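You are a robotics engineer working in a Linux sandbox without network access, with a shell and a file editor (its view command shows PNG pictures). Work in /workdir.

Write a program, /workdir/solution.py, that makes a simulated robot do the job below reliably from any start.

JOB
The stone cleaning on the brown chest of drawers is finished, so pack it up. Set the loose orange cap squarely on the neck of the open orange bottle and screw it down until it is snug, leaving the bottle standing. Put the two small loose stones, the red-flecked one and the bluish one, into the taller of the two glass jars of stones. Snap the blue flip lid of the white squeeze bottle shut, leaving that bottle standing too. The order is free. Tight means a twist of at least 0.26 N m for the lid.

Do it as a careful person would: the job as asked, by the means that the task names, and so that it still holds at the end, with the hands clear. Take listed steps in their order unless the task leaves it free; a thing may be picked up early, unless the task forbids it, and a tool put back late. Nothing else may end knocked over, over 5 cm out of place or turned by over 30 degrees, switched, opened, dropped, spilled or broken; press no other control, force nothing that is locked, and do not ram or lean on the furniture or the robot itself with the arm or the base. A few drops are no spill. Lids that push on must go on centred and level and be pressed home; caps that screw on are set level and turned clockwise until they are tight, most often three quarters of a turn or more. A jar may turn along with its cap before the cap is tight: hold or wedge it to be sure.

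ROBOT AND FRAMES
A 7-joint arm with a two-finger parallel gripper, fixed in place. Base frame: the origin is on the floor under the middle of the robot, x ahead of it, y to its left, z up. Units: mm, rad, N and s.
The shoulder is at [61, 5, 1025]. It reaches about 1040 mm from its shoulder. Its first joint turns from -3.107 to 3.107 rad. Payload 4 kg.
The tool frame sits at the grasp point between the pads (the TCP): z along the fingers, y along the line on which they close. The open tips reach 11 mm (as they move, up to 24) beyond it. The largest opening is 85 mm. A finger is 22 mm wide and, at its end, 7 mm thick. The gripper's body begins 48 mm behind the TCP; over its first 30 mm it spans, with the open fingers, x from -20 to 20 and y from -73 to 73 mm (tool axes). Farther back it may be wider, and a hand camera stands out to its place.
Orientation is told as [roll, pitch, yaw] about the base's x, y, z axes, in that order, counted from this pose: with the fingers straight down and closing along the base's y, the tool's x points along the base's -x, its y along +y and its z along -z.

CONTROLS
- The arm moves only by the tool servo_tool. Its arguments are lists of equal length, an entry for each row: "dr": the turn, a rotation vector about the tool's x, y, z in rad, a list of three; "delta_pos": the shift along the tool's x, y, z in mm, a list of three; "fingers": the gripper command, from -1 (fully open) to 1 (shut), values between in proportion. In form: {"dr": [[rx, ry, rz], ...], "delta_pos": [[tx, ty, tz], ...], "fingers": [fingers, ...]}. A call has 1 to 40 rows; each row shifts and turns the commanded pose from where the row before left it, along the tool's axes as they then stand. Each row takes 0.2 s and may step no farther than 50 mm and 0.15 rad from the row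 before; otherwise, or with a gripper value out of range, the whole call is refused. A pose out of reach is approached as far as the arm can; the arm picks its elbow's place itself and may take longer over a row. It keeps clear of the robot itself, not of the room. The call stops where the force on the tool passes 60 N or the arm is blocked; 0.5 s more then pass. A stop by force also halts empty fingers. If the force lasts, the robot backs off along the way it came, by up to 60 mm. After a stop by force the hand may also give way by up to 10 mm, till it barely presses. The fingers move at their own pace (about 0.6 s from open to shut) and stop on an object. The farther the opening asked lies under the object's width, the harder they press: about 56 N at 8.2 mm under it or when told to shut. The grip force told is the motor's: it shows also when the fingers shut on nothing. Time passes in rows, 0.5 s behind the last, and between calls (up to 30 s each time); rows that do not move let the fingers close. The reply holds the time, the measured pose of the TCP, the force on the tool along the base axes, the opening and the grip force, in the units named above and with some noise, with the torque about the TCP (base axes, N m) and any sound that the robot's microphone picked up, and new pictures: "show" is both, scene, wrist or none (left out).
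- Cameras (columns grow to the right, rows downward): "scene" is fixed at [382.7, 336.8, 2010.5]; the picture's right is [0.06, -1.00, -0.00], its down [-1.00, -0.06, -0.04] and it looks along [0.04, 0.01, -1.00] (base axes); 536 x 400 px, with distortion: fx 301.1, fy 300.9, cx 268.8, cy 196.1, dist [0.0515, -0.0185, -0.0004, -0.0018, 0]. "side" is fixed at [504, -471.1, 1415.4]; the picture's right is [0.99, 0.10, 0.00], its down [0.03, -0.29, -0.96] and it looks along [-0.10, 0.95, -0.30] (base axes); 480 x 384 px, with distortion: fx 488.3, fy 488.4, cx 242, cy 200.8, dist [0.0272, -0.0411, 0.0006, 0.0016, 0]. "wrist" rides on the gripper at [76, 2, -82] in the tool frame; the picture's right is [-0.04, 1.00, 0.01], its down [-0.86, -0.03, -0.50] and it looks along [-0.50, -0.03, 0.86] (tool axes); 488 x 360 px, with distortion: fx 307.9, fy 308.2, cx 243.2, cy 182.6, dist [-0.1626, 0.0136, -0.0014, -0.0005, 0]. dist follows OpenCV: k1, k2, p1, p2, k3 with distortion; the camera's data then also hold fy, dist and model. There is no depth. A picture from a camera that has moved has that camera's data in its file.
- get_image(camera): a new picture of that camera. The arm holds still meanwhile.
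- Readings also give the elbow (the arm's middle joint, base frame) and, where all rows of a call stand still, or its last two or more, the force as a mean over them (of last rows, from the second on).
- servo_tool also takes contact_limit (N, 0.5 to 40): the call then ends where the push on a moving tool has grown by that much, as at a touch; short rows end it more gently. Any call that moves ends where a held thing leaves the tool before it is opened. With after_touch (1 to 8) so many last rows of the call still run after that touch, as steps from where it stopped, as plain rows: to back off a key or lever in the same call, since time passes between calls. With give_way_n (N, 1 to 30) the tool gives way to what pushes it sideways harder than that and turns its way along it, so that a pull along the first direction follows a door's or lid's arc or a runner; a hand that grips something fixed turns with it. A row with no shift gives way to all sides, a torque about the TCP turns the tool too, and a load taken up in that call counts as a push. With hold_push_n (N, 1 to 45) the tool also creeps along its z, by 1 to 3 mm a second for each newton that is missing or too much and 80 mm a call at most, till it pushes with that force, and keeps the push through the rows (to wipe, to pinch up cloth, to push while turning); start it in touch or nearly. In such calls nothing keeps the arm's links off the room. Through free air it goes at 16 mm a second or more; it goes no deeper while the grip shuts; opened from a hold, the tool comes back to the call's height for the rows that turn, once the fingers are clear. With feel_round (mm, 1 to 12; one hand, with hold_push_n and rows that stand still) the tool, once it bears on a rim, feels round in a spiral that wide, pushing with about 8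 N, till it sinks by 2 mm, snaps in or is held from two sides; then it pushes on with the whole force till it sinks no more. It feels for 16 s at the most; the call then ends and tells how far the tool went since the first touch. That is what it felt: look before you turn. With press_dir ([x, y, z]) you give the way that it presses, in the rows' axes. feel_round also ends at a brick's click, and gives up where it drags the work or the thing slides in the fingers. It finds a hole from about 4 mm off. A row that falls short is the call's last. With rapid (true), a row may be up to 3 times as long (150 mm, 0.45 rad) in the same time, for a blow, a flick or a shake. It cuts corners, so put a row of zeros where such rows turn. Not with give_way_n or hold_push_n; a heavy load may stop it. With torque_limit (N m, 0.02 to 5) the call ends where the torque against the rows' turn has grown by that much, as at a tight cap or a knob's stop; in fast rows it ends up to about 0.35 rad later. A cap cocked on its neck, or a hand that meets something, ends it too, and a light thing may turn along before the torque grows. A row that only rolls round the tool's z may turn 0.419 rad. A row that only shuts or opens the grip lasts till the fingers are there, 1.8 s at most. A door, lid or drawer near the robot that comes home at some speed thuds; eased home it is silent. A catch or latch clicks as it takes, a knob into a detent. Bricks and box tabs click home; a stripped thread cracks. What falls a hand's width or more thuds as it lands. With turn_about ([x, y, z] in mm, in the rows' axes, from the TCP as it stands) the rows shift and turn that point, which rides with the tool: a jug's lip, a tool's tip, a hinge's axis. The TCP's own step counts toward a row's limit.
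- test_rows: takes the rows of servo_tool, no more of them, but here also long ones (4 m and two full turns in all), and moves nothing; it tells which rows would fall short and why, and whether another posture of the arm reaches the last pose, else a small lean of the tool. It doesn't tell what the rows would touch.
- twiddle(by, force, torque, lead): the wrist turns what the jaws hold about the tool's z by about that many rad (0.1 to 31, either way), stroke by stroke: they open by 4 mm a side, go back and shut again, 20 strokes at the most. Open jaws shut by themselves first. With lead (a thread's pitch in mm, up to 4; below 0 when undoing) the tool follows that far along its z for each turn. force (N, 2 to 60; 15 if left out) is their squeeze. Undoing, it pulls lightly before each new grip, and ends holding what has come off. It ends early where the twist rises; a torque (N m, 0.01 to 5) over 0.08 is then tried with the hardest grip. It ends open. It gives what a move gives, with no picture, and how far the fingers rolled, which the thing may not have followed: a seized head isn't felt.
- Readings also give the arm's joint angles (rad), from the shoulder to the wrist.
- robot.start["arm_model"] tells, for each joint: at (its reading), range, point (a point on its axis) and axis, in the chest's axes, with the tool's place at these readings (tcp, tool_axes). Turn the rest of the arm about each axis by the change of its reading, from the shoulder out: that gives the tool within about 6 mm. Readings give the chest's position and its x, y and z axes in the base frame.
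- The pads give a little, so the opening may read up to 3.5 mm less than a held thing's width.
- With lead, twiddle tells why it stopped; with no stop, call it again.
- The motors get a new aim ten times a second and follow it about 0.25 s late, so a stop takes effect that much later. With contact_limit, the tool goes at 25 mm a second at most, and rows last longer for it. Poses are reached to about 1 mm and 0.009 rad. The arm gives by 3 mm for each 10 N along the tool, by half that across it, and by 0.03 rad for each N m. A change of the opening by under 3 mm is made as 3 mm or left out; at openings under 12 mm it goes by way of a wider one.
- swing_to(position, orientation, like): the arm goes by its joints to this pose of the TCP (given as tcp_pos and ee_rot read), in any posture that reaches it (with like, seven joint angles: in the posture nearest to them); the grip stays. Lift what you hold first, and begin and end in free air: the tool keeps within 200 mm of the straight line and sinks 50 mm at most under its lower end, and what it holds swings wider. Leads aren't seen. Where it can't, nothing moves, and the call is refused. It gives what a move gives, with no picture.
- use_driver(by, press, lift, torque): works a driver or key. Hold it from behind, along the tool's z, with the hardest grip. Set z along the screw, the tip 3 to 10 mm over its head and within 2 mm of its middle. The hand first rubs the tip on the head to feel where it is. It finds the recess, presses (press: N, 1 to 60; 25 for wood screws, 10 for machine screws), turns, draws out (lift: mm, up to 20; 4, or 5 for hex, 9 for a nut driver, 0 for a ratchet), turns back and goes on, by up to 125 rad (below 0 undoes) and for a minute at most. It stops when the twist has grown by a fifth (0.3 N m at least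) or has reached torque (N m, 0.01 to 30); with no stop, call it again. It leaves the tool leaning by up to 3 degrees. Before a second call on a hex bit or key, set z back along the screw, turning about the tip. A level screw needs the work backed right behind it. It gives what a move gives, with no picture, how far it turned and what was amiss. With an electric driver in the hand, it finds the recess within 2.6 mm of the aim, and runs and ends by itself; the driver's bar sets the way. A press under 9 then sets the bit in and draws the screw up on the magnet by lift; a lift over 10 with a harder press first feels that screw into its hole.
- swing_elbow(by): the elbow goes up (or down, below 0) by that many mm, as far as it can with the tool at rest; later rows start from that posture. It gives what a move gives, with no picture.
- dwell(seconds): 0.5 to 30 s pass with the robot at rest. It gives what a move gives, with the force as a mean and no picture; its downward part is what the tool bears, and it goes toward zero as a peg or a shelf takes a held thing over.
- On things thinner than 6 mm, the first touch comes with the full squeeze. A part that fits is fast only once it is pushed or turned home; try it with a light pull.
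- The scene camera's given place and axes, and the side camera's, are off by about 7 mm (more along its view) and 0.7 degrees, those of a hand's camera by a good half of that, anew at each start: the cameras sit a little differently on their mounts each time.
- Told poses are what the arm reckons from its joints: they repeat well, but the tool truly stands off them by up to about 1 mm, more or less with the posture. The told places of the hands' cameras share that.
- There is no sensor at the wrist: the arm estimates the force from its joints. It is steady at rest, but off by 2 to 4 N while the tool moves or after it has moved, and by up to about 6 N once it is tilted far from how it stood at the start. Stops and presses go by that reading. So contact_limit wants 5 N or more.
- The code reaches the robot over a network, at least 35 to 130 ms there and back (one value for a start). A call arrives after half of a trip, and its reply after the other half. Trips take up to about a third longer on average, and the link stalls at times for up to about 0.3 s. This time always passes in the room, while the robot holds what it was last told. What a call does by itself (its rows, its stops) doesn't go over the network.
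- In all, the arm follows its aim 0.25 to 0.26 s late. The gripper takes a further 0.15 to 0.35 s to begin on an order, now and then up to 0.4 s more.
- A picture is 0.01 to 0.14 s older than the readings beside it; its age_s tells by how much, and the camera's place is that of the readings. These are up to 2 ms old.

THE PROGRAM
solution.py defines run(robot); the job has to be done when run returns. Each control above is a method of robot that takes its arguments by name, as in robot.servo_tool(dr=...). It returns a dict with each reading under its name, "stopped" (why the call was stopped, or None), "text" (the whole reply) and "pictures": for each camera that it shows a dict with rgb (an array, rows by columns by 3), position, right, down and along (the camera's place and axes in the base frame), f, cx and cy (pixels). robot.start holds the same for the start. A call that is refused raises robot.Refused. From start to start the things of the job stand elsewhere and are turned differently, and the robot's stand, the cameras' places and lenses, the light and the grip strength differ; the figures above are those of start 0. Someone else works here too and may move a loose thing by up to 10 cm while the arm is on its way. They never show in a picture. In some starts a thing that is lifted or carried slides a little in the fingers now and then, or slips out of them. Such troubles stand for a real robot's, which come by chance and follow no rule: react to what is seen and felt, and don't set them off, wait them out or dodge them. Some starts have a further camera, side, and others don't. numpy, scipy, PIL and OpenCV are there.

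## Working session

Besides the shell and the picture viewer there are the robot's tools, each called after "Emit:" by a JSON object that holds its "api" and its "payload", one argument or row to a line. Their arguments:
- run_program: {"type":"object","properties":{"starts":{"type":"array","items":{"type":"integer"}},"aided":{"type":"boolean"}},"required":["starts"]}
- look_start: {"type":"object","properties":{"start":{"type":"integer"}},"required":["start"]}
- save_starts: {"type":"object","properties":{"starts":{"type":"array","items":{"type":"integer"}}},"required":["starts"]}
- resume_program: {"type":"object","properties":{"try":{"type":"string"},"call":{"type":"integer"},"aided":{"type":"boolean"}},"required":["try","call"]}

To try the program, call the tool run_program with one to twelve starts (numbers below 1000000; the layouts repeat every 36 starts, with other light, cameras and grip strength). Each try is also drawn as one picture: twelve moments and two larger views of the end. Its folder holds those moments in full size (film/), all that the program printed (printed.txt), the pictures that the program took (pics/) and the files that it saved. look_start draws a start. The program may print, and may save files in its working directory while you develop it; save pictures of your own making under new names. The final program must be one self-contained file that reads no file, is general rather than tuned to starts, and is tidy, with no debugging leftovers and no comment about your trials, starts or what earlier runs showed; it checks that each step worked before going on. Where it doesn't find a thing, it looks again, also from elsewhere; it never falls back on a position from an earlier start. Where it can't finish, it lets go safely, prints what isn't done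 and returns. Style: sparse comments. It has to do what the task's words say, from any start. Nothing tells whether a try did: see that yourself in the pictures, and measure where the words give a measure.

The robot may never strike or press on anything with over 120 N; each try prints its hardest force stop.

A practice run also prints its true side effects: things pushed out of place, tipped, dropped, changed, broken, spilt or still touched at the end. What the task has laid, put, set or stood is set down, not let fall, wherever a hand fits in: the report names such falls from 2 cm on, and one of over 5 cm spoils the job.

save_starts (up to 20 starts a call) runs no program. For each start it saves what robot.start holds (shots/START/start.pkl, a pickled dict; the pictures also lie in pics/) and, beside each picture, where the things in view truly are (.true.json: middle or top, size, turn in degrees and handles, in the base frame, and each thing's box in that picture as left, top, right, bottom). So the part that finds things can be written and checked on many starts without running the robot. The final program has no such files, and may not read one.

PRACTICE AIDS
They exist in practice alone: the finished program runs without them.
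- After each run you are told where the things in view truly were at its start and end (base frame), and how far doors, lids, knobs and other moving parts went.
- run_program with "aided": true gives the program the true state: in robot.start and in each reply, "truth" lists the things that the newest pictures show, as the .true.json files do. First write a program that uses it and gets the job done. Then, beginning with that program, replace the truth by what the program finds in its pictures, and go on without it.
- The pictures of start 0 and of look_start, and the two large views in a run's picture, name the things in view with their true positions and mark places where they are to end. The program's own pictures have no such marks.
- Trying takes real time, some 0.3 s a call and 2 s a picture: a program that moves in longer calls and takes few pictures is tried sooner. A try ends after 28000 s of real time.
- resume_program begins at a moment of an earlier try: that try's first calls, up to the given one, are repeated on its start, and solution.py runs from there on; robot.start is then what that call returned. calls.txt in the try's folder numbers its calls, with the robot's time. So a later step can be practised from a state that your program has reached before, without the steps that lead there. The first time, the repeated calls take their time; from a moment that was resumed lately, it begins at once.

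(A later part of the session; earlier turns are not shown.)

```bash
cd /workdir && wc -l src/*.py && cat final.sh build.sh
```

```text
   180 src/10_geom.py
   141 src/20_arm.py
    70 src/25_top.py
    36 src/27_room.py
    70 src/30_calib.py
    47 src/35_map.py
   266 src/40_find.py
    64 src/45_scene.py
   134 src/50_move.py
   706 src/60_job.py
    22 src/e1.py
    29 src/e10.py
    23 src/e2.py
    22 src/e3.py
    19 src/e4.py
    37 src/e5.py
    71 src/e6.py
    10 src/e7.py
    22 src/e8.py
    14 src/e9.py
    70 src/x_base.py
    67 src/x_log.py
  2120 total
cd /workdir; cat src/[0-9]*.py | grep -vE '^\s*(print\("#|dev_\w+\(|TAG\[0\])' > solution.py
cd /workdir; cat src/[0-9]*.py src/x_log.py > solution.py; python3 -m py_compile solution.py
```

```bash
cd /workdir && cat src/40_find.py
```

```text
def peaks(score, grid, count, apart):
    """The best places of a map with their scores, this far from each other at least."""
    score, found = score.copy(), []
    for _ in range(count):
        best = np.unravel_index(np.argmax(score), score.shape)
        if score[best] <= 0:
            break
        found.append((grid[best], score[best]))
        score[near(grid, grid[best], apart)] = 0
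    return found


def search(score, guess, spread, rounds=14, count=300):
    """Maximise a score that takes rows of parameters, by drawing ever closer round the best rows."""
    random = np.random.default_rng(0)
    spread = np.asarray(spread, float)
    rows = guess + spread * random.uniform(-1, 1, (4 * count, len(spread)))
    for turn in range(rounds):
        scores = score(rows)
        best = rows[np.argsort(-scores)[:count // 12]]
        scatter = 0.6 * best.std(0) + 0.15 * spread * 0.65 ** turn
        rows = np.vstack([best, random.choice(best, count) + scatter * random.normal(size=(count, len(spread)))])
    return best[0], scores.max()


def ring_score(views, contrast, rows, gap, depth=0.0):
    """How well level circles (x, y, z, radius), or drums this deep under them, lie on an edge.

    `contrast` rates the step in tint from outside to inside."""
    spokes, total, seen = heading(around(40)), 0.0, 0.0
    for view in views:
        image = np.dstack([view.tint, view.usable])
        near_side = (view.eye - rows[:, :3]) @ spokes.T > rows[:, 3:]
        centres = rows[:, None, :3] - UP * depth * near_side[..., None]
        inner, outer = (view.sample(image, centres + spokes * (rows[:, 3, None, None] + side * gap))
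                        for side in (-1, 1))
        usable = inner[..., 3] * outer[..., 3] > 0.99
        total, seen = total + (contrast(inner[..., :3] - outer[..., :3]) * usable).sum(1), seen + usable.sum(1)
    return total / np.maximum(seen, 28 * min(len(views), 4))


def fit_ring(views, contrast, guess, spread, gaps=(2.5, 0.8), depth=0.0):
    for gap in gaps:
        guess, _ = search(lambda rows: ring_score(views, contrast, rows, gap, depth), guess, spread)
        spread = np.minimum(spread, gap)
    return guess, ring_score(views, contrast, guess[None], max(gap, 2.0), depth)[0]


def greyer(step):
    return np.tanh((0.82 * step[..., 1] - 0.57 * step[..., 0]) / 0.2)


def more_orange(step):
    return np.tanh((step[..., 2] - step[..., 1]) / 0.8)


def warmer(step):
    return np.tanh(step @ [1, -0.6, 0.6] / 0.2)


def warm_edge(step):
    return (np.tanh(norm(step) / 0.25) + warmer(step / 2)) / 2


def hollow(step):
    return np.tanh((norm(step * [1, 0.6, 0.5]) - 0.7 * step[..., 2]) / 0.7)


def find_jars(views, top):
    """Columns of grey stones that stand in a grey ring of glass, as (x, y, top of the stones, radius)."""
    grid = top.grid(4.0, -40)
    spokes = heading(around(16))
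    column = np.mean([share(views, "grey", grid + UP * h) for h in (20, 45, 70, 95)], 0)
    column = cv2.GaussianBlur(column, (0, 0), 3) - cv2.GaussianBlur(column, (0, 0), 12)
    jars = []
    for place, _ in peaks(column, grid, 6, 70):
        ring, score = fit_ring(views, greyer, [*place[:2], top.z + 4, 55], [12, 12, 0, 13], (3.0,))
        within = ring_score(views, greyer, ring * [[1, 1, 1, part] for part in (0.72, 0.76, 0.8)], 3.0).min()
        jars.append((min(score, 0.2 - within), ring))
    jars = sorted(jars, key=lambda jar: -jar[0])
    print("#", [round(float(j[0]), 2) for j in jars])
    levels = np.arange(40, 240, 3.0)
    for _, ring in jars[:2]:
        solid = share(views, "grey", ring[:3] + spokes * 14 + UP * levels[:, None, None]).mean(1)
        ring[2] += levels[np.argmax(np.cumsum(solid - 0.8 * solid[:20].mean()))]
    return sorted([ring for score, ring in jars[:2] if score > 0.2], key=lambda ring: -ring[2] - 4 * ring[3])


def shows_stack(view, jar):
    """Whether a picture from above has the pale stones in the middle of this jar."""
    middle = jar[:3] + np.vstack([heading(around(16)) * radius for radius in (8, 14, 20)])
    print("# jar", np.median(view.sample(view.pale, middle)))
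    return np.median(view.sample(view.pale, middle)) > 0.14


def find_bottle(views, top, capped):
    """The mouth above the tallest orange thing, as (x, y, z, radius)."""
    grid = top.grid(4.0, -10)
    column = np.mean([share(views, "orange", grid + UP * top.z * h) for h in (0.19, 0.22, 0.25, 0.27)], 0)
    contrast, cap = (more_orange, [0, 0, 20, 3]) if capped else (hollow, 0)
    mouths = []
    for place, filled in peaks(cv2.GaussianBlur(column, (0, 0), 3), grid, 3, 60):
        guess = np.array([*place[:2], 1.29 * top.z, 0.0213 * top.z]) + cap
        ring, score = fit_ring(views, contrast, guess, [14, 14, 20 * (not capped), 3 * (not capped)], (4.0, 2.0))
        mouths.append((score * filled, ring - cap))
    print("#", [round(float(j[0]), 2) for j in mouths])
    score, ring = max(mouths, key=lambda mouth: mouth[0], default=(0, None))
    return ring if score > 0.12 else None


def bottle_surface(height):
    """Points and normals of an oval bottle with round shoulders, its long side along x."""
    levels, spokes = np.r_[0, np.linspace(0.005, 0.86, 40)], heading(around(120))
    spokes /= np.sum(np.abs(spokes) ** 2.5, 1, keepdims=True) ** 0.4
    taper = np.interp(levels, [0, 0.005, 0.03, 0.66, 0.73, 0.8, 0.94], [0.3, 0.1, 0, 0, 0.1, 0.32, 1])[:, None, None]
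    points = height * (spokes * ((1 - taper) * [0.215, 0.134, 0] + taper * 0.072) + UP * levels[:, None, None])
    return points, unit(np.cross(np.gradient(points, axis=1), np.gradient(points, axis=0)))


def bottle_yaw(views, top, mouth, yaws):
    """Which bearing of the bottle's long side puts its outline, give or take 4 mm, best on the pictures' edges."""
    foot = at_height(mouth, top.z)
    points, normals = bottle_surface(mouth[2] - top.z)
    scores, shifts = np.zeros(len(yaws)), np.arange(-4.5, 5, 1.5)
    for view in views:
        image = np.dstack([view.tint, view.usable])
        feet = foot + shifts[:, None, None] * unit(np.cross(UP, view.axes[:, 0]))
        for i, yaw in enumerate(yaws):
            turn = rot(UP * yaw)
            facing = np.sum(normals * ((view.eye - foot) @ turn - points), -1) > 0
            outline = facing & ~(np.roll(facing, 1, 1) & np.roll(facing, -1, 1) & np.roll(facing, 1, 0))
            places, gaps = feet + points[outline] @ turn.T, np.multiply.outer([[2], [4]], normals[outline] @ turn.T)
            inner, outer = view.sample(image, places - gaps), view.sample(image, places + gaps)
            edge = (np.tanh(norm((inner - outer)[..., :3]) / 0.6) - 0.4) * inner[..., 3] * outer[..., 3]
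            scores[i] += np.max(edge.mean((0, 2)) * (1 - (shifts / 14) ** 2))
    return yaws[np.argmax(ndimage.gaussian_filter1d(scores, 0.04 / abs(yaws[1] - yaws[0])))]


def find_urn(views, top):
    """The widest ring of the round wooden urn, which is lower than the bottle."""
    grid = top.grid(6.0)
    column = np.mean([share(views, "warm", grid + UP * h) for h in (30, 60, 90)], 0)
    column = cv2.GaussianBlur(column - share(views, "orange", grid + UP * 0.21 * top.z), (0, 0), 4)
    rings = [fit_ring(views, warmer, [*place[:2], 1.105 * top.z, 0.072 * top.z], [28, 28, 0, 5], (5.0, 2.5), 20)
             for place, _ in peaks(column, grid, 3, 100)]
    print("# urn", [round(float(j[1]), 2) for j in rings])
    ring, score = max(rings, key=lambda fit: fit[1] - abs(fit[0][3] / top.z - 0.074) * 8, default=(None, 0))
    return ring if score > 0.25 else None


def find_lid(views, top):
    """The middle of a small blue thing at a bottle's height, above something white."""
    grid = top.grid(6.0, -20)[:, :, None] + UP * np.arange(0.2, 0.31, 0.01)[:, None] * top.z
    blue = share(views, "blue", grid)
    blue = ndimage.gaussian_filter(blue, (1.5, 1.5, 1)) - ndimage.gaussian_filter(blue, (9, 9, 1))
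    place, score = (peaks(blue, grid, 1, 0) + [(None, 0)])[0]
    print("#", [round(float(j[1]), 2) for j in peaks(blue, grid, 2, 80)])
    return place if score > 0.2 else None


def spot_looks(view, grid, step):
    """For each place of a grid: the tint and speckle of a stone-sized spot, and how much bare wood lies round it."""
    def mean(image, radius):
        kernel = disc(round(radius / step)).astype(np.float32)
        return cv2.filter2D(image, -1, kernel / kernel.sum())

    light = view.tint[..., 2]
    speckle = np.abs(light - cv2.GaussianBlur(light, (0, 0), 2))
    image = view.sample(np.dstack([view.tint, speckle, view.usable, view.bare]), grid)
    rim = (mean(image[..., 4:], 36) * 36 ** 2 - mean(image[..., 4:], 26) * 26 ** 2) / (36 ** 2 - 26 ** 2)
    return np.dstack([mean(image[..., :5], 10), rim[..., 1] / np.maximum(rim[..., 0], 0.5)]).transpose(2, 0, 1)


def ramp(value, zero, one):
    return np.clip((value - zero) / (one - zero), 0, 1)


def find_small(views, top, jars):
    """The likeliest places of the cap and the stones, for those that are seen."""
    grid = top.grid(2.0, 35) + UP * 12
    scores, seen = 0.0, 0.0
    for view in views:
        red, blue, light, speckle, usable, alone = spot_looks(view, grid, 2.0)
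        stone = ramp(speckle, 0.015, 0.05) * ramp(light, -0.35, -0.1)
        looks = [stone * ramp(blue, 0.05, 0.12) * ramp(red, -0.25, -0.16) * ramp(red, 0.15, 0.05)
                 * ramp(0.57 * blue + 0.82 * red, -0.04, 0.01),
                 stone * ramp(blue, 0.15, 0.25) * ramp(blue, 0.7, 0.55) * ramp(red, -0.18, -0.26),
                 ramp(0.5 * light - blue, 0.3, 0.45) * ramp(light, 0.1, 0.3) * ramp(speckle, 0.1, 0.06)]
        weight = (usable > 0.98) * np.sqrt(steepness(view, grid))
        scores, seen = scores + np.array(looks + [ramp(alone, 0.2, 0.7)]) * weight, seen + weight
    *scores, alone = scores / np.maximum(seen, 0.8)
    alone *= top.holds(grid, -8)
    for jar in jars:
        alone *= ~near(grid, jar, jar[3] + 5)
    halo = disc(16) - np.pad(disc(14), 2)
    found = {}
    for name, score in zip((RED_STONE, BLUE_STONE, CAP), scores):
        score = cv2.GaussianBlur(score, (0, 0), 2.5)
        best = peaks((score - 0.7 * cv2.dilate(score, halo)) * alone, grid, 2, 40)
        print("#", [round(float(j[1]), 2) for j in best])
        if best and best[0][1] > 0.35:
            weight = score * (norm(grid - best[0][0]) < 22)
            found[name] = np.tensordot(weight, grid, 2) / weight.sum()
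    return found


def square_round(place, half):
    offsets = np.arange(-half, half + 1.0)
    return place + combinations(offsets, offsets, [0]).reshape(len(offsets), -1, 3)


def fit_stone(views, top, place):
    """The points of the stone-coloured patch near this place in close pictures, and how clearly it stands out."""
    grid = square_round(at_height(place, top.z + 11), 45)
    odd = morph(share(views, "stony", grid, steepness) > 0.6, cv2.MORPH_CLOSE, 3)
    kernel = np.pad(disc(13), 11) / disc(13).sum() - 0.7 * (disc(24) - np.pad(disc(19), 5)) / (np.pi * 215)
    match = cv2.filter2D(odd.astype(np.float32), -1, kernel) * near(grid, place, 16)
    for middle, score in peaks(match, grid, 1, 0):
        patch = grid[morph(odd, cv2.MORPH_OPEN, 4) & near(grid, middle, 21)]
        if len(patch) > 250:
            return patch, score
    raise Trouble("it is not where it was seen")


def shows_speckle(view, place):
    grid = square_round(place, 20)
    light = view.sample(view.tint[..., 2], grid)
    speckle = np.abs(cv2.GaussianBlur(light, (0, 0), 0.7) - cv2.GaussianBlur(light, (0, 0), 3))
    return np.median(speckle[near(grid, place, 12)]) > 0.042


def lid_outline(lid):
    """Points on the collar and on the flap of a lid (x, y, z of the collar's top, radius, hinge bearing, opening)."""
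    centre, radius, out = lid[:3], lid[3], heading(lid[4])
    ring = heading(around(20)) * radius
    flap = np.vstack([ring, ring + UP * 0.4 * radius]) - out * 1.05 * radius
    return (centre + np.vstack([ring, ring - UP * 0.85 * radius]),
            centre + out * 1.05 * radius + flap @ rot(np.cross(UP, out) * lid[5]).T)


def fit_lid(views, guess, spread):
    """The lid whose outline best covers the blue patches, and how well it does."""
    patches = []
    for view in views:
        zone = view.cover(np.asarray(guess[:3]) + box_points([(-65, 65), (-65, 65), (-15, 40)], 200)) & view.usable
        if zone.any():
            x, y, w, h = cv2.boundingRect(zone.astype(np.uint8))
            blue = ramp(view.tint[..., 1], 0.3, 0.58)
            blue = np.maximum(blue, ndimage.binary_erosion(ndimage.binary_fill_holes(blue > 0.5)))
            patches.append((view, (x, y), ((2 * blue - 1) * zone)[y:y + h, x:x + w].astype(np.float32)))

    def overlap(lid):
        parts, total, area = lid_outline(lid), 0.0, 1.0
        for view, corner, blue in patches:
            mask = np.zeros(blue.shape, np.uint8)
            for part in parts:
                pixels = np.round((view.project(part) - corner) * 16).astype(np.int32)
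                cv2.fillConvexPoly(mask, cv2.convexHull(pixels), 1, shift=4)
            count = cv2.countNonZero(mask)
            total, area = total + cv2.mean(blue, mask)[0] * count, area + count
        return total, area

    lid, _ = search(lambda rows: np.array([overlap(row)[0] for row in rows]), guess, spread, 18, 120)
    return lid, np.divide(*overlap(lid))
```

```bash
cd /workdir && cat src/45_scene.py src/50_move.py; cat t70.py
```

```text
class Scene:
    """Where the things of the job are, and how high the rest may reach."""

    def __init__(self, views, top, capped=False):
        self.top, self.views = top, list(views)
        self.jars = find_jars(views, top)
        self.mouth = find_bottle(views, top, capped)
        self.lid = find_lid(views, top)
        self.urn = find_urn(views, top)
        self.small = find_small(views, top, self.jars)
        self.known = [(place, 25) for place in self.small.values()] + [(jar, jar[3] + 14) for jar in self.jars]
        if self.urn is not None:
            self.known.append((self.urn, self.urn[3] + 14))
        if self.mouth is not None:
            self.yaw = bottle_yaw(views, top, self.mouth, np.arange(-0.2, 3.4, 0.05))
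            self.known += [(self.mouth[:3] + heading(self.yaw) * side, 50) for side in (-22, 22)]

    def clutter(self, grid):
        """Heights of what has no model: pale and orange things reach as high as nearly all pictures show them."""
        views, top, inside = self.views, self.top, self.top.holds(grid, 10)
        taken = (share(views, "bare", grid, steepness) < 0.5) & inside
        for place, radius in self.known:
            taken &= ~near(grid, place, radius)
        taken = ndimage.binary_fill_holes(morph(taken, cv2.MORPH_OPEN, 3))
        taken |= morph(taken, cv2.MORPH_DILATE, 5) & ~inside
        brown = morph(taken & (share(views, "plush", grid + 30 * UP, steepness) < 0.3), cv2.MORPH_OPEN, 5)
        brown = morph(brown, cv2.MORPH_DILATE, 5)
        heights = np.where(brown, 0.205 * top.z, 36.0) * taken
        levels = np.arange(42.0, 0.42 * top.z, 6.0)
        if taken.any():
            points = grid[taken][:, None] + UP * levels[:, None]
            seen = np.maximum(share(views, "usable", points), 0.3)
            shown = np.maximum(share(views, "plush", points) * ~brown[taken][:, None], share(views, "orange", points))
            solid = (shown > 0.84 * seen) & (levels < ceiling(top, points))
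            heights[taken] = np.maximum(heights[taken], (solid * (levels + 8)).max(1))
        return heights

    def heights(self, grid, without, give):
        """`give` shrinks, by so many cells, the things that may be brushed without harm."""
        def posts(rows):
            return np.max([heights] + [tall * near(grid, place, radius) for place, radius, tall in rows], 0)

        z, heights = self.top.z, self.clutter(grid)
        if self.urn is not None:
            heights = posts((self.urn, part * self.urn[3], tall * z)
                            for part, tall in ((1, 0.14), (0.8, 0.155), (0.52, 0.22), (0.2, 0.26)))
        if self.lid is not None:
            heights[near(grid, self.lid, 65) & (heights > 0.205 * z)] = 0.205 * z
        firm = [(place, 19, 24) for name, place in self.small.items() if name != without]
        firm += [(jar, jar[3], tall * jar[3]) for jar, tall in zip(self.jars, JAR_HEIGHTS)][without == JAR:]
        if self.lid is not None and without != LID:
            firm.append((self.lid, 45, self.lid[2] + 55 - z))
        if self.mouth is not None:
            tall = self.mouth[2] - z
            oval = np.abs((grid - self.mouth[:3]) @ rot(UP * self.yaw))[..., :2] / [0.215 * tall, 0.136 * tall]
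            heights = np.maximum(heights, 0.8 * tall * (np.sum(oval ** 2.5, -1) < 1))
            firm += [(self.mouth, 22, tall + 24), (self.mouth, 28, tall - 15)] * (without != BOTTLE)
        heights = cv2.erode(heights, disc(give))
        return posts(firm)

    def room(self, without=None, give=0):
        return Room(self.top, lambda grid: self.heights(grid, without, give))


# ---------------------------------------------------------------- moving and looking

class Looker:
    """Takes the hand about above the chest, and pictures with it."""

    def __init__(self, robot):
        self.robot = robot
        self.arm = Arm(robot)
        self.calibration = Calibration()
        self.top = self.room = self.load = None

    def route(self, poses, straight=0.0):
        """Poses along the way that the joints would take, or nearer to the straight line."""
        arm, path = self.arm, []
        for first, last in zip(poses, poses[1:]):
            a, b = arm.posture(*first), arm.posture(*last)
            count = int(np.abs((a - b) * [3, 3, 0, 2, 1, 1, 0.6]).max() / 0.2) + 2
            for t in np.linspace(0, 1, count + 1)[1:-1]:
                position, axes = arm.pose_of(a + (b - a) * t)
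                line = first[0] + (last[0] - first[0]) * t
                path.append(arm.eased(position + (line - position) * straight, axes) or (position, axes))
            path.append(last)
        return path

    def travel(self, pose, **options):
        """Go through free air to a pose; from among things, straight up first."""
        arm, body = self.arm, hand_points(round(self.arm.width))
        climb = [arm.aim] + [arm.eased(arm.aim[0] + UP * up, arm.aim[1]) for up in range(20, 200, 20)]
        start = next((p for p in climb if p and self.room.clearance([p], body) > 15), arm.aim)
        need = np.clip(self.room.clearance([start, pose], body) - 5, 2, 25)
        lifts = [UP * up - self.top.back * out for up, out in
                 ((0, 0), (40, 0), (80, 0), (60, 50), (130, 0), (120, 100), (190, 0), (190, 150))]
        for lift, straight in itertools.product(lifts, (0.0, 1.0)):
            via = [arm.eased(position + lift, axes) for position, axes in (start, pose) if lift.any()]
            path = self.route([start] + [p for p in via if p] + [pose], straight)
            if self.room.clearance(path, body) >= need:
                break
        else:
            raise Trouble("the hand has no free way")
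        arrived = arm.move([start] + path, **options)
        if arm.stopped and "robot's body" not in arm.stopped:
            raise Trouble("the arm " + arm.stopped)
        if not arrived or abs(arm.joints[2]) > 0.3 and self.room.clearance([pose], body) > 24:
            if not arm.swing(*pose) and not arrived:
                raise Trouble("the arm fell short")

    def viewpoint(self, eye, target, spin):
        """The easy and free pose that comes nearest to seeing `target` from `eye`."""
        arm, body = self.arm, hand_points(round(self.arm.width))
        steps = np.arange(-10, 11) * (20 + 1.5 * np.abs(np.arange(-10, 11)))
        tries = combinations(steps, steps, [-80, -40, 0, 40, 90, 150], around(16))
        found = []
        for nod in (0.12, 0.3, -0.05):
            positions, axes = arm.camera_poses(eye + tries[:, :3], target, tries[:, 3], nod)
            q = arm.posture(positions, axes)
            good = (arm.reaches(positions, axes, 0.04) & (q[:, 1] > 0.22) & (np.abs(q[:, 0] + 0.15) < 1.5)
                    & (np.abs(q[:, 6]) < 2.2) & (axes[:, 2, 2] < -0.45))
            cost = (norm(tries[:, :3] * [1, 1, 0.6]) / 25 + 0.5 * np.abs(q[:, 6] - spin)
                    + 0.4 * norm(q - arm.joints) + 6 * abs(nod - 0.12))
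            found += zip(cost[good], positions[good], axes[good])
        for _, position, axes in sorted(found, key=lambda f: f[0]):
            if self.room.clearance([(position, axes)], body) > 29:
                return position, axes
        raise Trouble("no place to look from")

    def snap(self):
        """A picture of the hand camera from where it is."""
        self.arm.move([], rest=1, show="wrist")
        view = View(self.arm.reply["pictures"]["wrist"])
        view.correct(self.calibration.mount)
        view.mask_fingers(*self.arm.pose, self.arm.width)
        if self.load:
            view.usable &= ~view.cover(self.arm.position + self.load.outline @ self.arm.axes.T)
        classify(view, self.top)
        return view

    def tour(self, sights):
        """Pictures of (eye, target, wrist angle); those that can't be had are left out."""
        views = []
        for sight in sights:
            try:
                self.travel(self.viewpoint(*sight))
            except Trouble as trouble:
                print("#", trouble)
                if self.arm.stopped:
                    raise
                continue
            views.append(self.snap())
        if len(views) < min(2, len(sights)):
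            raise Trouble("too few pictures")
        return views

    def circle(self, point, height, radius=85):
        """Pictures of a point from four sides, the last from nearly above."""
        away = unit(at_height(point - self.arm.shoulder, 0))
        return self.tour([(point + (away * u + np.cross(UP, away) * w) * radius + UP * height, point, 0)
                          for u, w in ((-0.3, 1), (-1, 0), (-0.3, -1), (0.2, 0))])

    def calibrate(self, views):
        for view in views:
            self.calibration.add(view)
        self.calibration.solve()

    def get_ready(self):
        """Rise into the elbow-up posture and find the level of the chest's top."""
        arm = self.arm
        if arm.position[2] < 1250:
            arm.move([(at_height(arm.position, 1250), arm.axes)])
        scene = View(self.robot.start["pictures"]["scene"])
        top = self.top = rough_top(scene, arm.shoulder)
        self.room = Room(top, lambda points: ceiling(top, points) * 1.4)
        out = bearing(arm.position - arm.shoulder)
        spin = np.clip(arm.posture(*arm.pose)[6], -2, 2)
        for turned, z, distance in itertools.product((1, 0.5, 0), (1260, 1235), (440, 400, 470)):
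            if arm.swing(at_height(arm.shoulder + heading(out) * distance, z), tool_axes(out + spin * turned)):
                break
        middle = np.clip(top.local(arm.shoulder)[0], -200, 100)
        stops = (-160, -60, 1.6), (0, -140, 0.5), (0, 20, -0.5), (160, -60, -1.6)
        views = self.tour([(top.point([middle + along, back, 590]), top.point([0.5 * middle, 0, 0]),
                            turn * np.sign(spin)) for along, back, turn in stops])
        self.calibrate(views)
        z = top_height(views, top)
        self.top = Top(scene.on_level(scene.project(top.grid(10.0).reshape(-1, 3)), z), z, arm.shoulder)
        self.room = Room(self.top, lambda points: ceiling(self.top, points))
        return views

    def overview(self, shift=0.0):
        top = self.top
        stops = [(along, -0.9) for along in (0.65, 0.3, -0.05, -0.4, -0.75)]
        stops += [(along, 0.25) for along in (-0.95, -0.65, -0.35, -0.05, 0.25, 0.6)]
        return self.tour([(top.point([along * top.half[0] + shift, back * top.half[1], 0.6 * top.z]),
                           top.point([0.85 * along * top.half[0], 0, 0]), 0) for along, back in stops])


from sv import *
lib.print=lambda *a:None
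for d in uniq():
    r=survey_of(d)
    if not r: continue
    views,top,T=r
    grid = top.grid(4.0, -10)
    column = np.mean([share(views, "orange", grid + UP * top.z * h) for h in (0.19, 0.22, 0.25, 0.27)], 0); M=[]
    for place, filled in peaks(cv2.GaussianBlur(column, (0, 0), 3), grid, 3, 60):
        ring, score = fit_ring(views, hollow, np.array([*place[:2], 1.29 * top.z, 0.0213 * top.z]), [14, 14, 20, 3], (4.0, 2.0))
        M.append((score*filled,norm((ring[:3]-T['cleaner bottle']['centre'])[:2])>6))
    grid = top.grid(6.0, -20)[:, :, None] + UP * np.arange(0.2, 0.31, 0.01)[:, None] * top.z
    blue = share(views, "blue", grid)
    blue = ndimage.gaussian_filter(blue, (1.5, 1.5, 1)) - ndimage.gaussian_filter(blue, (9, 9, 1))
    P=peaks(blue,grid,2,80); b=max([m[0] for m in M if m[1]],default=0)
    if b>.2 or P[1][1]>.3: print(d[23:],'%.2f %.2f'%(max(M)[0],b),[(top.local(p).round(),round(float(s),2)) for p,s in P],top.half.round())
```

```bash
cd /workdir && sed -n 1,380p src/60_job.py
```

```text
# ---------------------------------------------------------------- the job

def worth(clearance):
    """What a clearance counts for in choosing a way: much while it is small."""
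    return np.where(clearance > -1.5, 22 * np.tanh(clearance / 13), -np.inf)


def turned(pose, centre, angle):
    """This pose turned anticlockwise about the upright through `centre`."""
    turn = rot(UP * angle)
    return centre + turn @ (pose[0] - centre), turn @ pose[1]


def moved(poses, offset):
    return [(position + offset, axes) for position, axes in poses]


def foot_in_hand(axes, width, gap, slide=0.0):
    """Where, in the tool frame, a thing's foot lies when the tips that pinch it clear the top by `gap`."""
    up = axes[..., 2, :]
    x = np.clip(slide - 15 * up[..., 0], -7, 7)
    height = gap + x * up[..., 0] + 11 * np.abs(up[..., 0]) + (width / 2 + 10) * np.abs(up[..., 1])
    return np.stack([x, 0 * x, 0 * x + tip_reach(width)], -1) - up * np.asarray(height)[..., None]


def flap_push(lid, axes):
    """For shut fingers held so: the TCP's way that folds the flap down, and its leverage at the start."""
    radius, out = lid[3], heading(lid[4])
    pin, hinge = np.cross(UP, out), lid[:3] + out * 1.05 * radius

    def touch(angle, spot):
        """Where the TCP stands to touch the flap's rim, or its face (None), and which way it pushes."""
        length, face = -rot(pin * angle) @ out, rot(pin * angle) @ UP
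        point, push, overhang = hinge + radius * (0.4 * face + 1.85 * length), -face, 0.0
        if spot is not None:
            spoke = length * np.cos(spot) + pin * np.sin(spot)
            point, overhang = hinge + radius * (0.4 * face + 1.05 * length + spoke), 12.0
            push = unit(np.cross(axes[:, 2], np.cross(face, spoke)))
            push *= -np.sign(push @ (spoke + 0.01 * face))
        corner = np.clip(push @ axes * 4, -1, 1) * [11, 7.5, 0] + UP * (tip_reach(0) - overhang)
        return point - axes @ corner, push, push @ np.cross(point - hinge, pin)

    spot = max(np.linspace(-1.0, 1.0, 11), key=lambda s: touch(lid[5], s)[2])
    stops = [touch(angle, spot if axes[:, 2] @ rot(pin * angle) @ UP > 0.05 else None)
             for angle in np.linspace(max(lid[5], 0.35), 0.15, 12)]
    start, push, leverage = stops[0]
    return [start - 11 * push] + [stop[0] for stop in stops], leverage


class Load(collections.namedtuple("Load", "foot pitch way opening")):
    """A thing in the hand: its foot in the tool frame, and how the hand came down to it."""

    @property
    def outline(self):
        ring = heading(around(16)) * (self.opening / 2 - 6)
        return self.foot + np.vstack([ring - UP, ring + 27 * UP]) @ self.way[0][1]


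class Screwer:
    """Turns a cap that sits on its neck, with a new grip at either end of the hand's free stroke."""

    LEAD, THREAD = 0.64, 4.7  # mm for each rad; rad until it is down

    def __init__(self, arm, foot, stroke, ground):
        self.arm, self.foot, self.stroke, self.ground = arm, foot, stroke, ground
        self.axis, self.axes = arm.aim[0] + arm.aim[1] @ foot, arm.aim[1]
        self.level, self.opening = self.cap()[2], arm.width + 15
        self.used = self.total = 0.0
        self.hardest = 50.0
        self.biases = []

    def cap(self):
        return self.arm.position + self.arm.axes @ self.foot

    def wind(self, angle, shift=0.0, rate=0.14, **options):
        """Turn the hand clockwise about the cap while it shifts."""
        position, axes = self.arm.aim
        centre = position + axes @ self.foot
        parts = np.linspace(0, 1, int(abs(angle) / rate) + 2)[1:]
        self.arm.move([turned((position + shift * part, axes), centre + shift * part, -angle * part)
                       for part in parts], **options)
        angle -= wrap(rotvec(self.arm.aim[1] @ axes.T)[2] + angle)
        self.used += angle
        return angle

    def ease(self, angle=0.0, rise=1.0):
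        """Take the pressure off, and bring the cap back over the place where it was seated."""
        position, axes = self.arm.aim
        self.wind(angle, at_height(self.axis - axes @ self.foot, self.arm.position[2] + rise) - position, step=8)

    def crept(self):
        """How far the hand has slid down the cap."""
        return self.level - self.LEAD * np.clip(self.total, 0, self.THREAD) - self.cap()[2]

    def grip(self):
        self.arm.grip(0, rest=2)
        if not self.arm.holding:
            raise Trouble("the fingers lost the cap")

    def make_room(self, angle):
        """Grip anew if the stroke has no room for this turn, or the grip has slid or tilted."""
        arm = self.arm
        sound = arm.holding and -7 < self.crept() < 2 and norm(arm.aim[1][2] - self.axes[2]) < 0.05
        if not (sound and -0.01 < self.used + angle < self.stroke):
            self.ease()
            arm.grip(self.opening)
            axes = rot(-UP * self.used) @ self.axes
            arm.move([(at_height(self.axis, self.cap()[2] + self.crept() + 3) - axes @ self.foot, axes)])
            self.wind(self.stroke * (angle < 0) - self.used)
            self.grip()

    def twist(self, angle, push):
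        self.make_room(angle)
        self.arm.bear_down(push, 2)
        angle = self.wind(angle, -self.LEAD * angle * UP)
        self.total += angle
        return angle

    def turn_bottle_back(self, angle):
        """Off the chest by a hair, the bottle follows without the cap coming undone."""
        count = int(angle / (self.stroke - 0.05)) + 1
        for _ in range(count):
            self.make_room(-angle / count)
            self.ease(rise=9)
            self.wind(-angle / count, rate=0.07)
            self.arm.shift(-9 * UP, step=2)

    def side_push(self):
        """The bottle's resistance to tipping, as a level force on the cap."""
        foot = at_height(self.cap(), self.ground)
        return np.cross(self.arm.moment_about(foot), UP) * 1000 / norm(self.cap() - foot)

    def centre_push(self):
        """Give way sideways until the push goes through the middle of the bottle's foot, or it rolls on its rim."""
        for _ in range(7):
            side = self.side_push() - np.mean(self.biases, 0)
            if norm(side) < 1.5 or not self.firm():
                break
            self.arm.shift(unit(side) * min(0.4 * norm(side), 2.5), step=3)

    def firm(self):
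        return self.crept() < 3 and not self.arm.stopped

    def wrench(self):
        """One stroke with the bottle pressed hard onto the chest; the twist that it took, or None if the pads slid."""
        arm, twist = self.arm, None
        self.make_room(0.62)
        self.biases.append(self.side_push())
        arm.bear_down(self.hardest, 2.5)
        dev_twist(self, 0, 1)
        self.centre_push()
        dev_twist(self, 0, 1)
        idle = arm.moment_about(self.cap())[2]
        if self.firm():
            self.wind(0.3, rate=0.11)
        dev_twist(self, 0, 1)
        if self.firm():
            twist = arm.moment_about(self.cap())[2] - idle
            if arm.force[2] < self.hardest - 12:
                self.centre_push()
                self.wind(0.12, arm.thrust(self.hardest))
                dev_twist(self, 0, 1)
        else:
            self.hardest = max(26, 0.85 * self.hardest if arm.stopped else 0.95 * arm.force[2])
        dev_twist(self, twist, 0)
        self.ease(0.1)
        return twist

    def release(self):
        """Keep turning clockwise while the fingers open, so that they cannot drag the cap back."""
        self.wind(0.1, rate=0.015, opening=self.opening)


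class Job(Looker):
    def __init__(self, robot):
        super().__init__(robot)
        self.scene = self.hinge = None
        self.done = []
        self.doubted = {}
        self.way_out = []
        self.surveys = 0

    def survey(self, earlier=()):
        """Look the whole chest over, each time from other places."""
        self.room = Room(self.top, lambda points: ceiling(self.top, points))
        if not self.load:
            self.arm.grip(OPEN)
        views = self.overview((0, 60, -60)[self.surveys % 3])
        self.surveys += 1
        if earlier:
            self.calibrate(views)
            views += earlier
            self.top.rise_to(top_height(views, self.top))
            self.top = exact_top(views, self.top, self.arm.shoulder)
        self.scene = Scene(views, self.top, CAP in self.done)
        self.room = self.scene.room()
        dev_scene(self)

    def rising(self, pose, direction, straight, room, opening):
        """A way up into free air that is straight at first, then leans and dodges as needed; or None."""
        arm, body = self.arm, hand_points(opening)
        way = [(pose[0] + direction * d, pose[1]) for d in np.linspace(0, straight, 4)]
        if not all(arm.reaches(*p) for p in way):
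            return None
        dodges = np.random.default_rng(0).uniform(-1, 1, (400, 6)) * np.linspace(0, 1, 400)[:, None]
        shifts, turns = dodges[:, :3] * [12, 12, 0], dodges[:, 3:] * 0.13
        costs, turns = 0.2 * norm(shifts) + 25 * norm(turns), Rotation.from_rotvec(turns).as_matrix()
        while way[-1][0][2] < 1.35 * self.top.z + 40:
            positions, axes = way[-1][0] + shifts + UP * 20, turns @ way[-1][1]
            smooth = np.abs(arm.posture(positions, axes) - arm.posture(*way[-1])).max(1) < 0.6
            good = np.flatnonzero(arm.reaches(positions, axes) & smooth)
            if not len(good):
                return None
            best = good[np.argmin(costs[good])]
            if room.clearance([(positions[best], axes[best])], body) < 22:
                best = good[np.argmax(2 * worth(room.gaps(positions[good], axes[good], body)) - costs[good])]
            way.append((positions[best], axes[best]))
        return way

    def withdraw(self):
        """Back up the way that the hand came down."""
        self.way_out = [pose for pose in self.way_out if pose[0][2] > self.arm.position[2] + 3]
        if not self.arm.move(self.way_out, step=20):
            raise Trouble("on its way up the hand " + (self.arm.stopped or "fell short"))
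        self.way_out = []

    def approach(self, poses):
        if not self.arm.move(poses, step=20, contact_limit=9):
            raise Trouble("the hand " + (self.arm.stopped or "fell short"))

    def carry_to(self, way):
        """Bring the load to the upper end of this way."""
        self.travel(way[-1], step=25)
        self.way_out = way
        self.check_load()

    def check_load(self):
        if not self.arm.holding:
            raise Trouble("it slipped out of the fingers")

    def doubt(self, name, place):
        """A thing seems to have moved: look anew, unless a new look has just put it in the same place."""
        earlier, self.doubted[name] = self.doubted.get(name), place.copy()
        if earlier is None or not near(place, earlier, 4):
            raise Trouble(f"the {name} is no longer where it was seen")

    def let_go(self, opening):
        self.arm.grip(opening, rest=3)
        self.arm.aim, self.load = self.arm.pose, None

    # ------------------------------------------------------------ picking up

    def plan_pick(self, room, place, width, opening, grasps, costs):
        """The best way down to a thing, and its clearance; grasps are rows of yaw, pitch, roll, slide and gap."""
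        arm, body = self.arm, hand_points(opening)
        axes = tool_axes(*grasps[:, :3].T)
        feet = foot_in_hand(axes, width, grasps[:, 4], grasps[:, 3])
        positions = at_height(place, self.top.z) - np.einsum("nij,nj->ni", axes, feet)
        costs = costs + 0.3 * np.abs(arm.posture(positions, axes)[:, 6]) + 2 * ~arm.reaches(positions, axes, 0.15)
        costs *= (opening - width) / 18  # the narrower grasp is for where room counts most
        good = np.flatnonzero(arm.reaches(positions, axes, 0.02))
        hopes = worth(room.gaps(positions[good], axes[good], body)) - costs[good]
        best, load, clearance = -np.inf, None, -np.inf
        for hope, i in sorted(zip(hopes, good), reverse=True)[:40]:
            for direction in (UP, -axes[i][:, 2]):
                way = hope > best + 0.5 and self.rising((positions[i], axes[i]), direction, 36, room, opening)
                free = room.clearance(way, body) if way else -np.inf
                if worth(free) - costs[i] > best:
                    best, load, clearance = worth(free) - costs[i], Load(feet[i], grasps[i, 1], way, opening), free
        print("# plan", opening, load and load.pitch, clearance)
        return load, clearance

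    def look_at(self, name):
        """Two close pictures of a small thing, and its rough place."""
        if name not in self.scene.small:
            raise Trouble("it was not found")
        place = self.scene.small[name]
        views = self.tour([(place + self.top.along * side + UP * 0.5 * self.top.z, place, 0) for side in (-70, 40)])
        self.scene.views += views
        return views, place

    def pick(self, name, place, width, grasps, costs, locate):
        """Take a thing up; `locate` tells its exact place from a last picture."""
        arm, scene = self.arm, self.scene
        dev_err(name, place)
        for spare, give, need in ((18, 0, 9), (9, 0, 1.5), (9, 1, 1.5), (9, 2, 1.5), (9, 3, -1.5)):
            load, clearance = self.plan_pick(scene.room(name, give), place, width, width + spare, grasps, costs)
            if clearance > need:
                break
        else:
            raise Trouble("the hand has no room at it")
        print("# give", give)
        arm.grip(load.opening)
        self.travel(load.way[-1])
        way = self.way_out = load.way
        self.approach(way[:2:-1])
        try:
            offset = locate([self.snap()], place) - place
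        except Trouble:
            offset = None
        print("# offset", offset)
        if offset is None or norm(offset) > 5:
            self.doubt(name, place)
            offset = 0.0
        dev_err(name, place + offset)
        arm.aim = arm.pose
        way[:4] = moved(way[:4], offset)
        if not arm.move(way[2::-1], step=6, contact_limit=7) and norm(arm.position - way[0][0]) > 5:
            raise Trouble("the hand did not get down to it")
        arm.grip(width + 5)
        if name != CAP:  # a stone is safe only with the tips right down on the top
            arm.shift(-7 * UP, step=1.5, contact_limit=5)
            print("# touch", arm.position[2] - way[0][0][2], bool(arm.stopped))
        arm.grip(0, rest=2)
        print("# width", arm.width)
        if not 0.5 * width < arm.width < width + 8:
            arm.grip(load.opening)
            raise Trouble("the fingers missed it")
        self.load = load
        del scene.small[name]
        self.withdraw()
        self.check_load()

    def put_down(self):
        """Set the load on a free spot of the top, near where it was taken from."""
        arm, load = self.arm, self.load
        position, axes = load.way[0]
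        places = self.top.grid(15.0, -45).reshape(-1, 3) - axes @ load.foot
        all_axes, body = np.broadcast_to(axes, (len(places), 3, 3)), hand_points(load.opening)
        gaps = self.room.gaps(places, all_axes, np.vstack([body, load.outline]))
        merits = worth(gaps) - 0.02 * norm(places - position)
        ways = (self.rising((places[i], axes), UP, 36, self.room, load.opening) for i in np.argsort(-merits)[:200])
        way = next((way for way in ways if way and self.room.clearance(way, body) > 8), load.way)
        self.carry_to(way)
        self.approach(way[:0:-1])
        arm.move(moved(way[:1], -3 * UP), step=2, contact_limit=5)
        self.let_go(load.opening)
        self.withdraw()

    # ------------------------------------------------------------ the stones

    def plan_drop(self, jar, foot):
        """The most upright way down into the jar."""
        room, body = self.scene.room(JAR), hand_points(40)
        rim = at_height(jar, self.top.z + JAR_HEIGHTS[0] * jar[3])
        plans = []
        for pitch, yaw in itertools.product(np.arange(-3, 7) * 0.1, around(24)):
            axes = tool_axes(yaw, pitch)
            low = rim - UP * 50 - axes @ foot, axes
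            if self.arm.reaches(*low, 0.03) and self.arm.reaches(low[0] - 75 * axes[:, 2], axes):
                merit = worth(room.clearance([low], body)) - 20 * abs(pitch) - 0.7 * abs(self.arm.posture(*low)[6])
                plans.append((merit, low))
        for _, low in sorted(plans, key=lambda plan: -plan[0]):
            way = self.rising(low, -low[1][:, 2], 75, room, 40)
            if way and room.clearance(way, body) > 4:
                print("# drop", low[1][2, 2], room.clearance(way, body))
                return way
        raise Trouble("the hand has no room at the jar")

    def pick_stone(self, name):
        """Take a stone, across its narrow side if there is room, for there it cannot twist out."""
        views, place = self.look_at(name)
        patch, score = fit_stone(views, self.top, place)
        print("# stone", score)
        if score < 0.55:
            raise Trouble("it is not where it was seen")
        grasps = combinations(around(72), np.arange(-8, 13) * 0.08, np.arange(-3, 4) * 0.05, [-4, 0, 4], [3])
        grasps[:, 4] -= 12 * np.abs(grasps[:, 2])
        spans = np.ptp(patch @ heading(around(72) + np.pi / 2).T, axis=0)
        costs = np.abs(grasps) @ [0, 12, 28, 0.6, 0] + 0.8 * np.interp(grasps[:, 0], around(72), spans - spans.min())

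        def locate(pictures, place):
            seen, score = fit_stone(pictures, self.top, place)
            if not shows_speckle(pictures[0], place) or score > 0.82 and not near(seen.mean(0), place, 9):
                raise Trouble("it is not where it was seen")
            return place

        self.pick(name, patch.mean(0), round(0.039 * self.top.z), grasps, costs, locate)

    def pack_stone(self, name):
```

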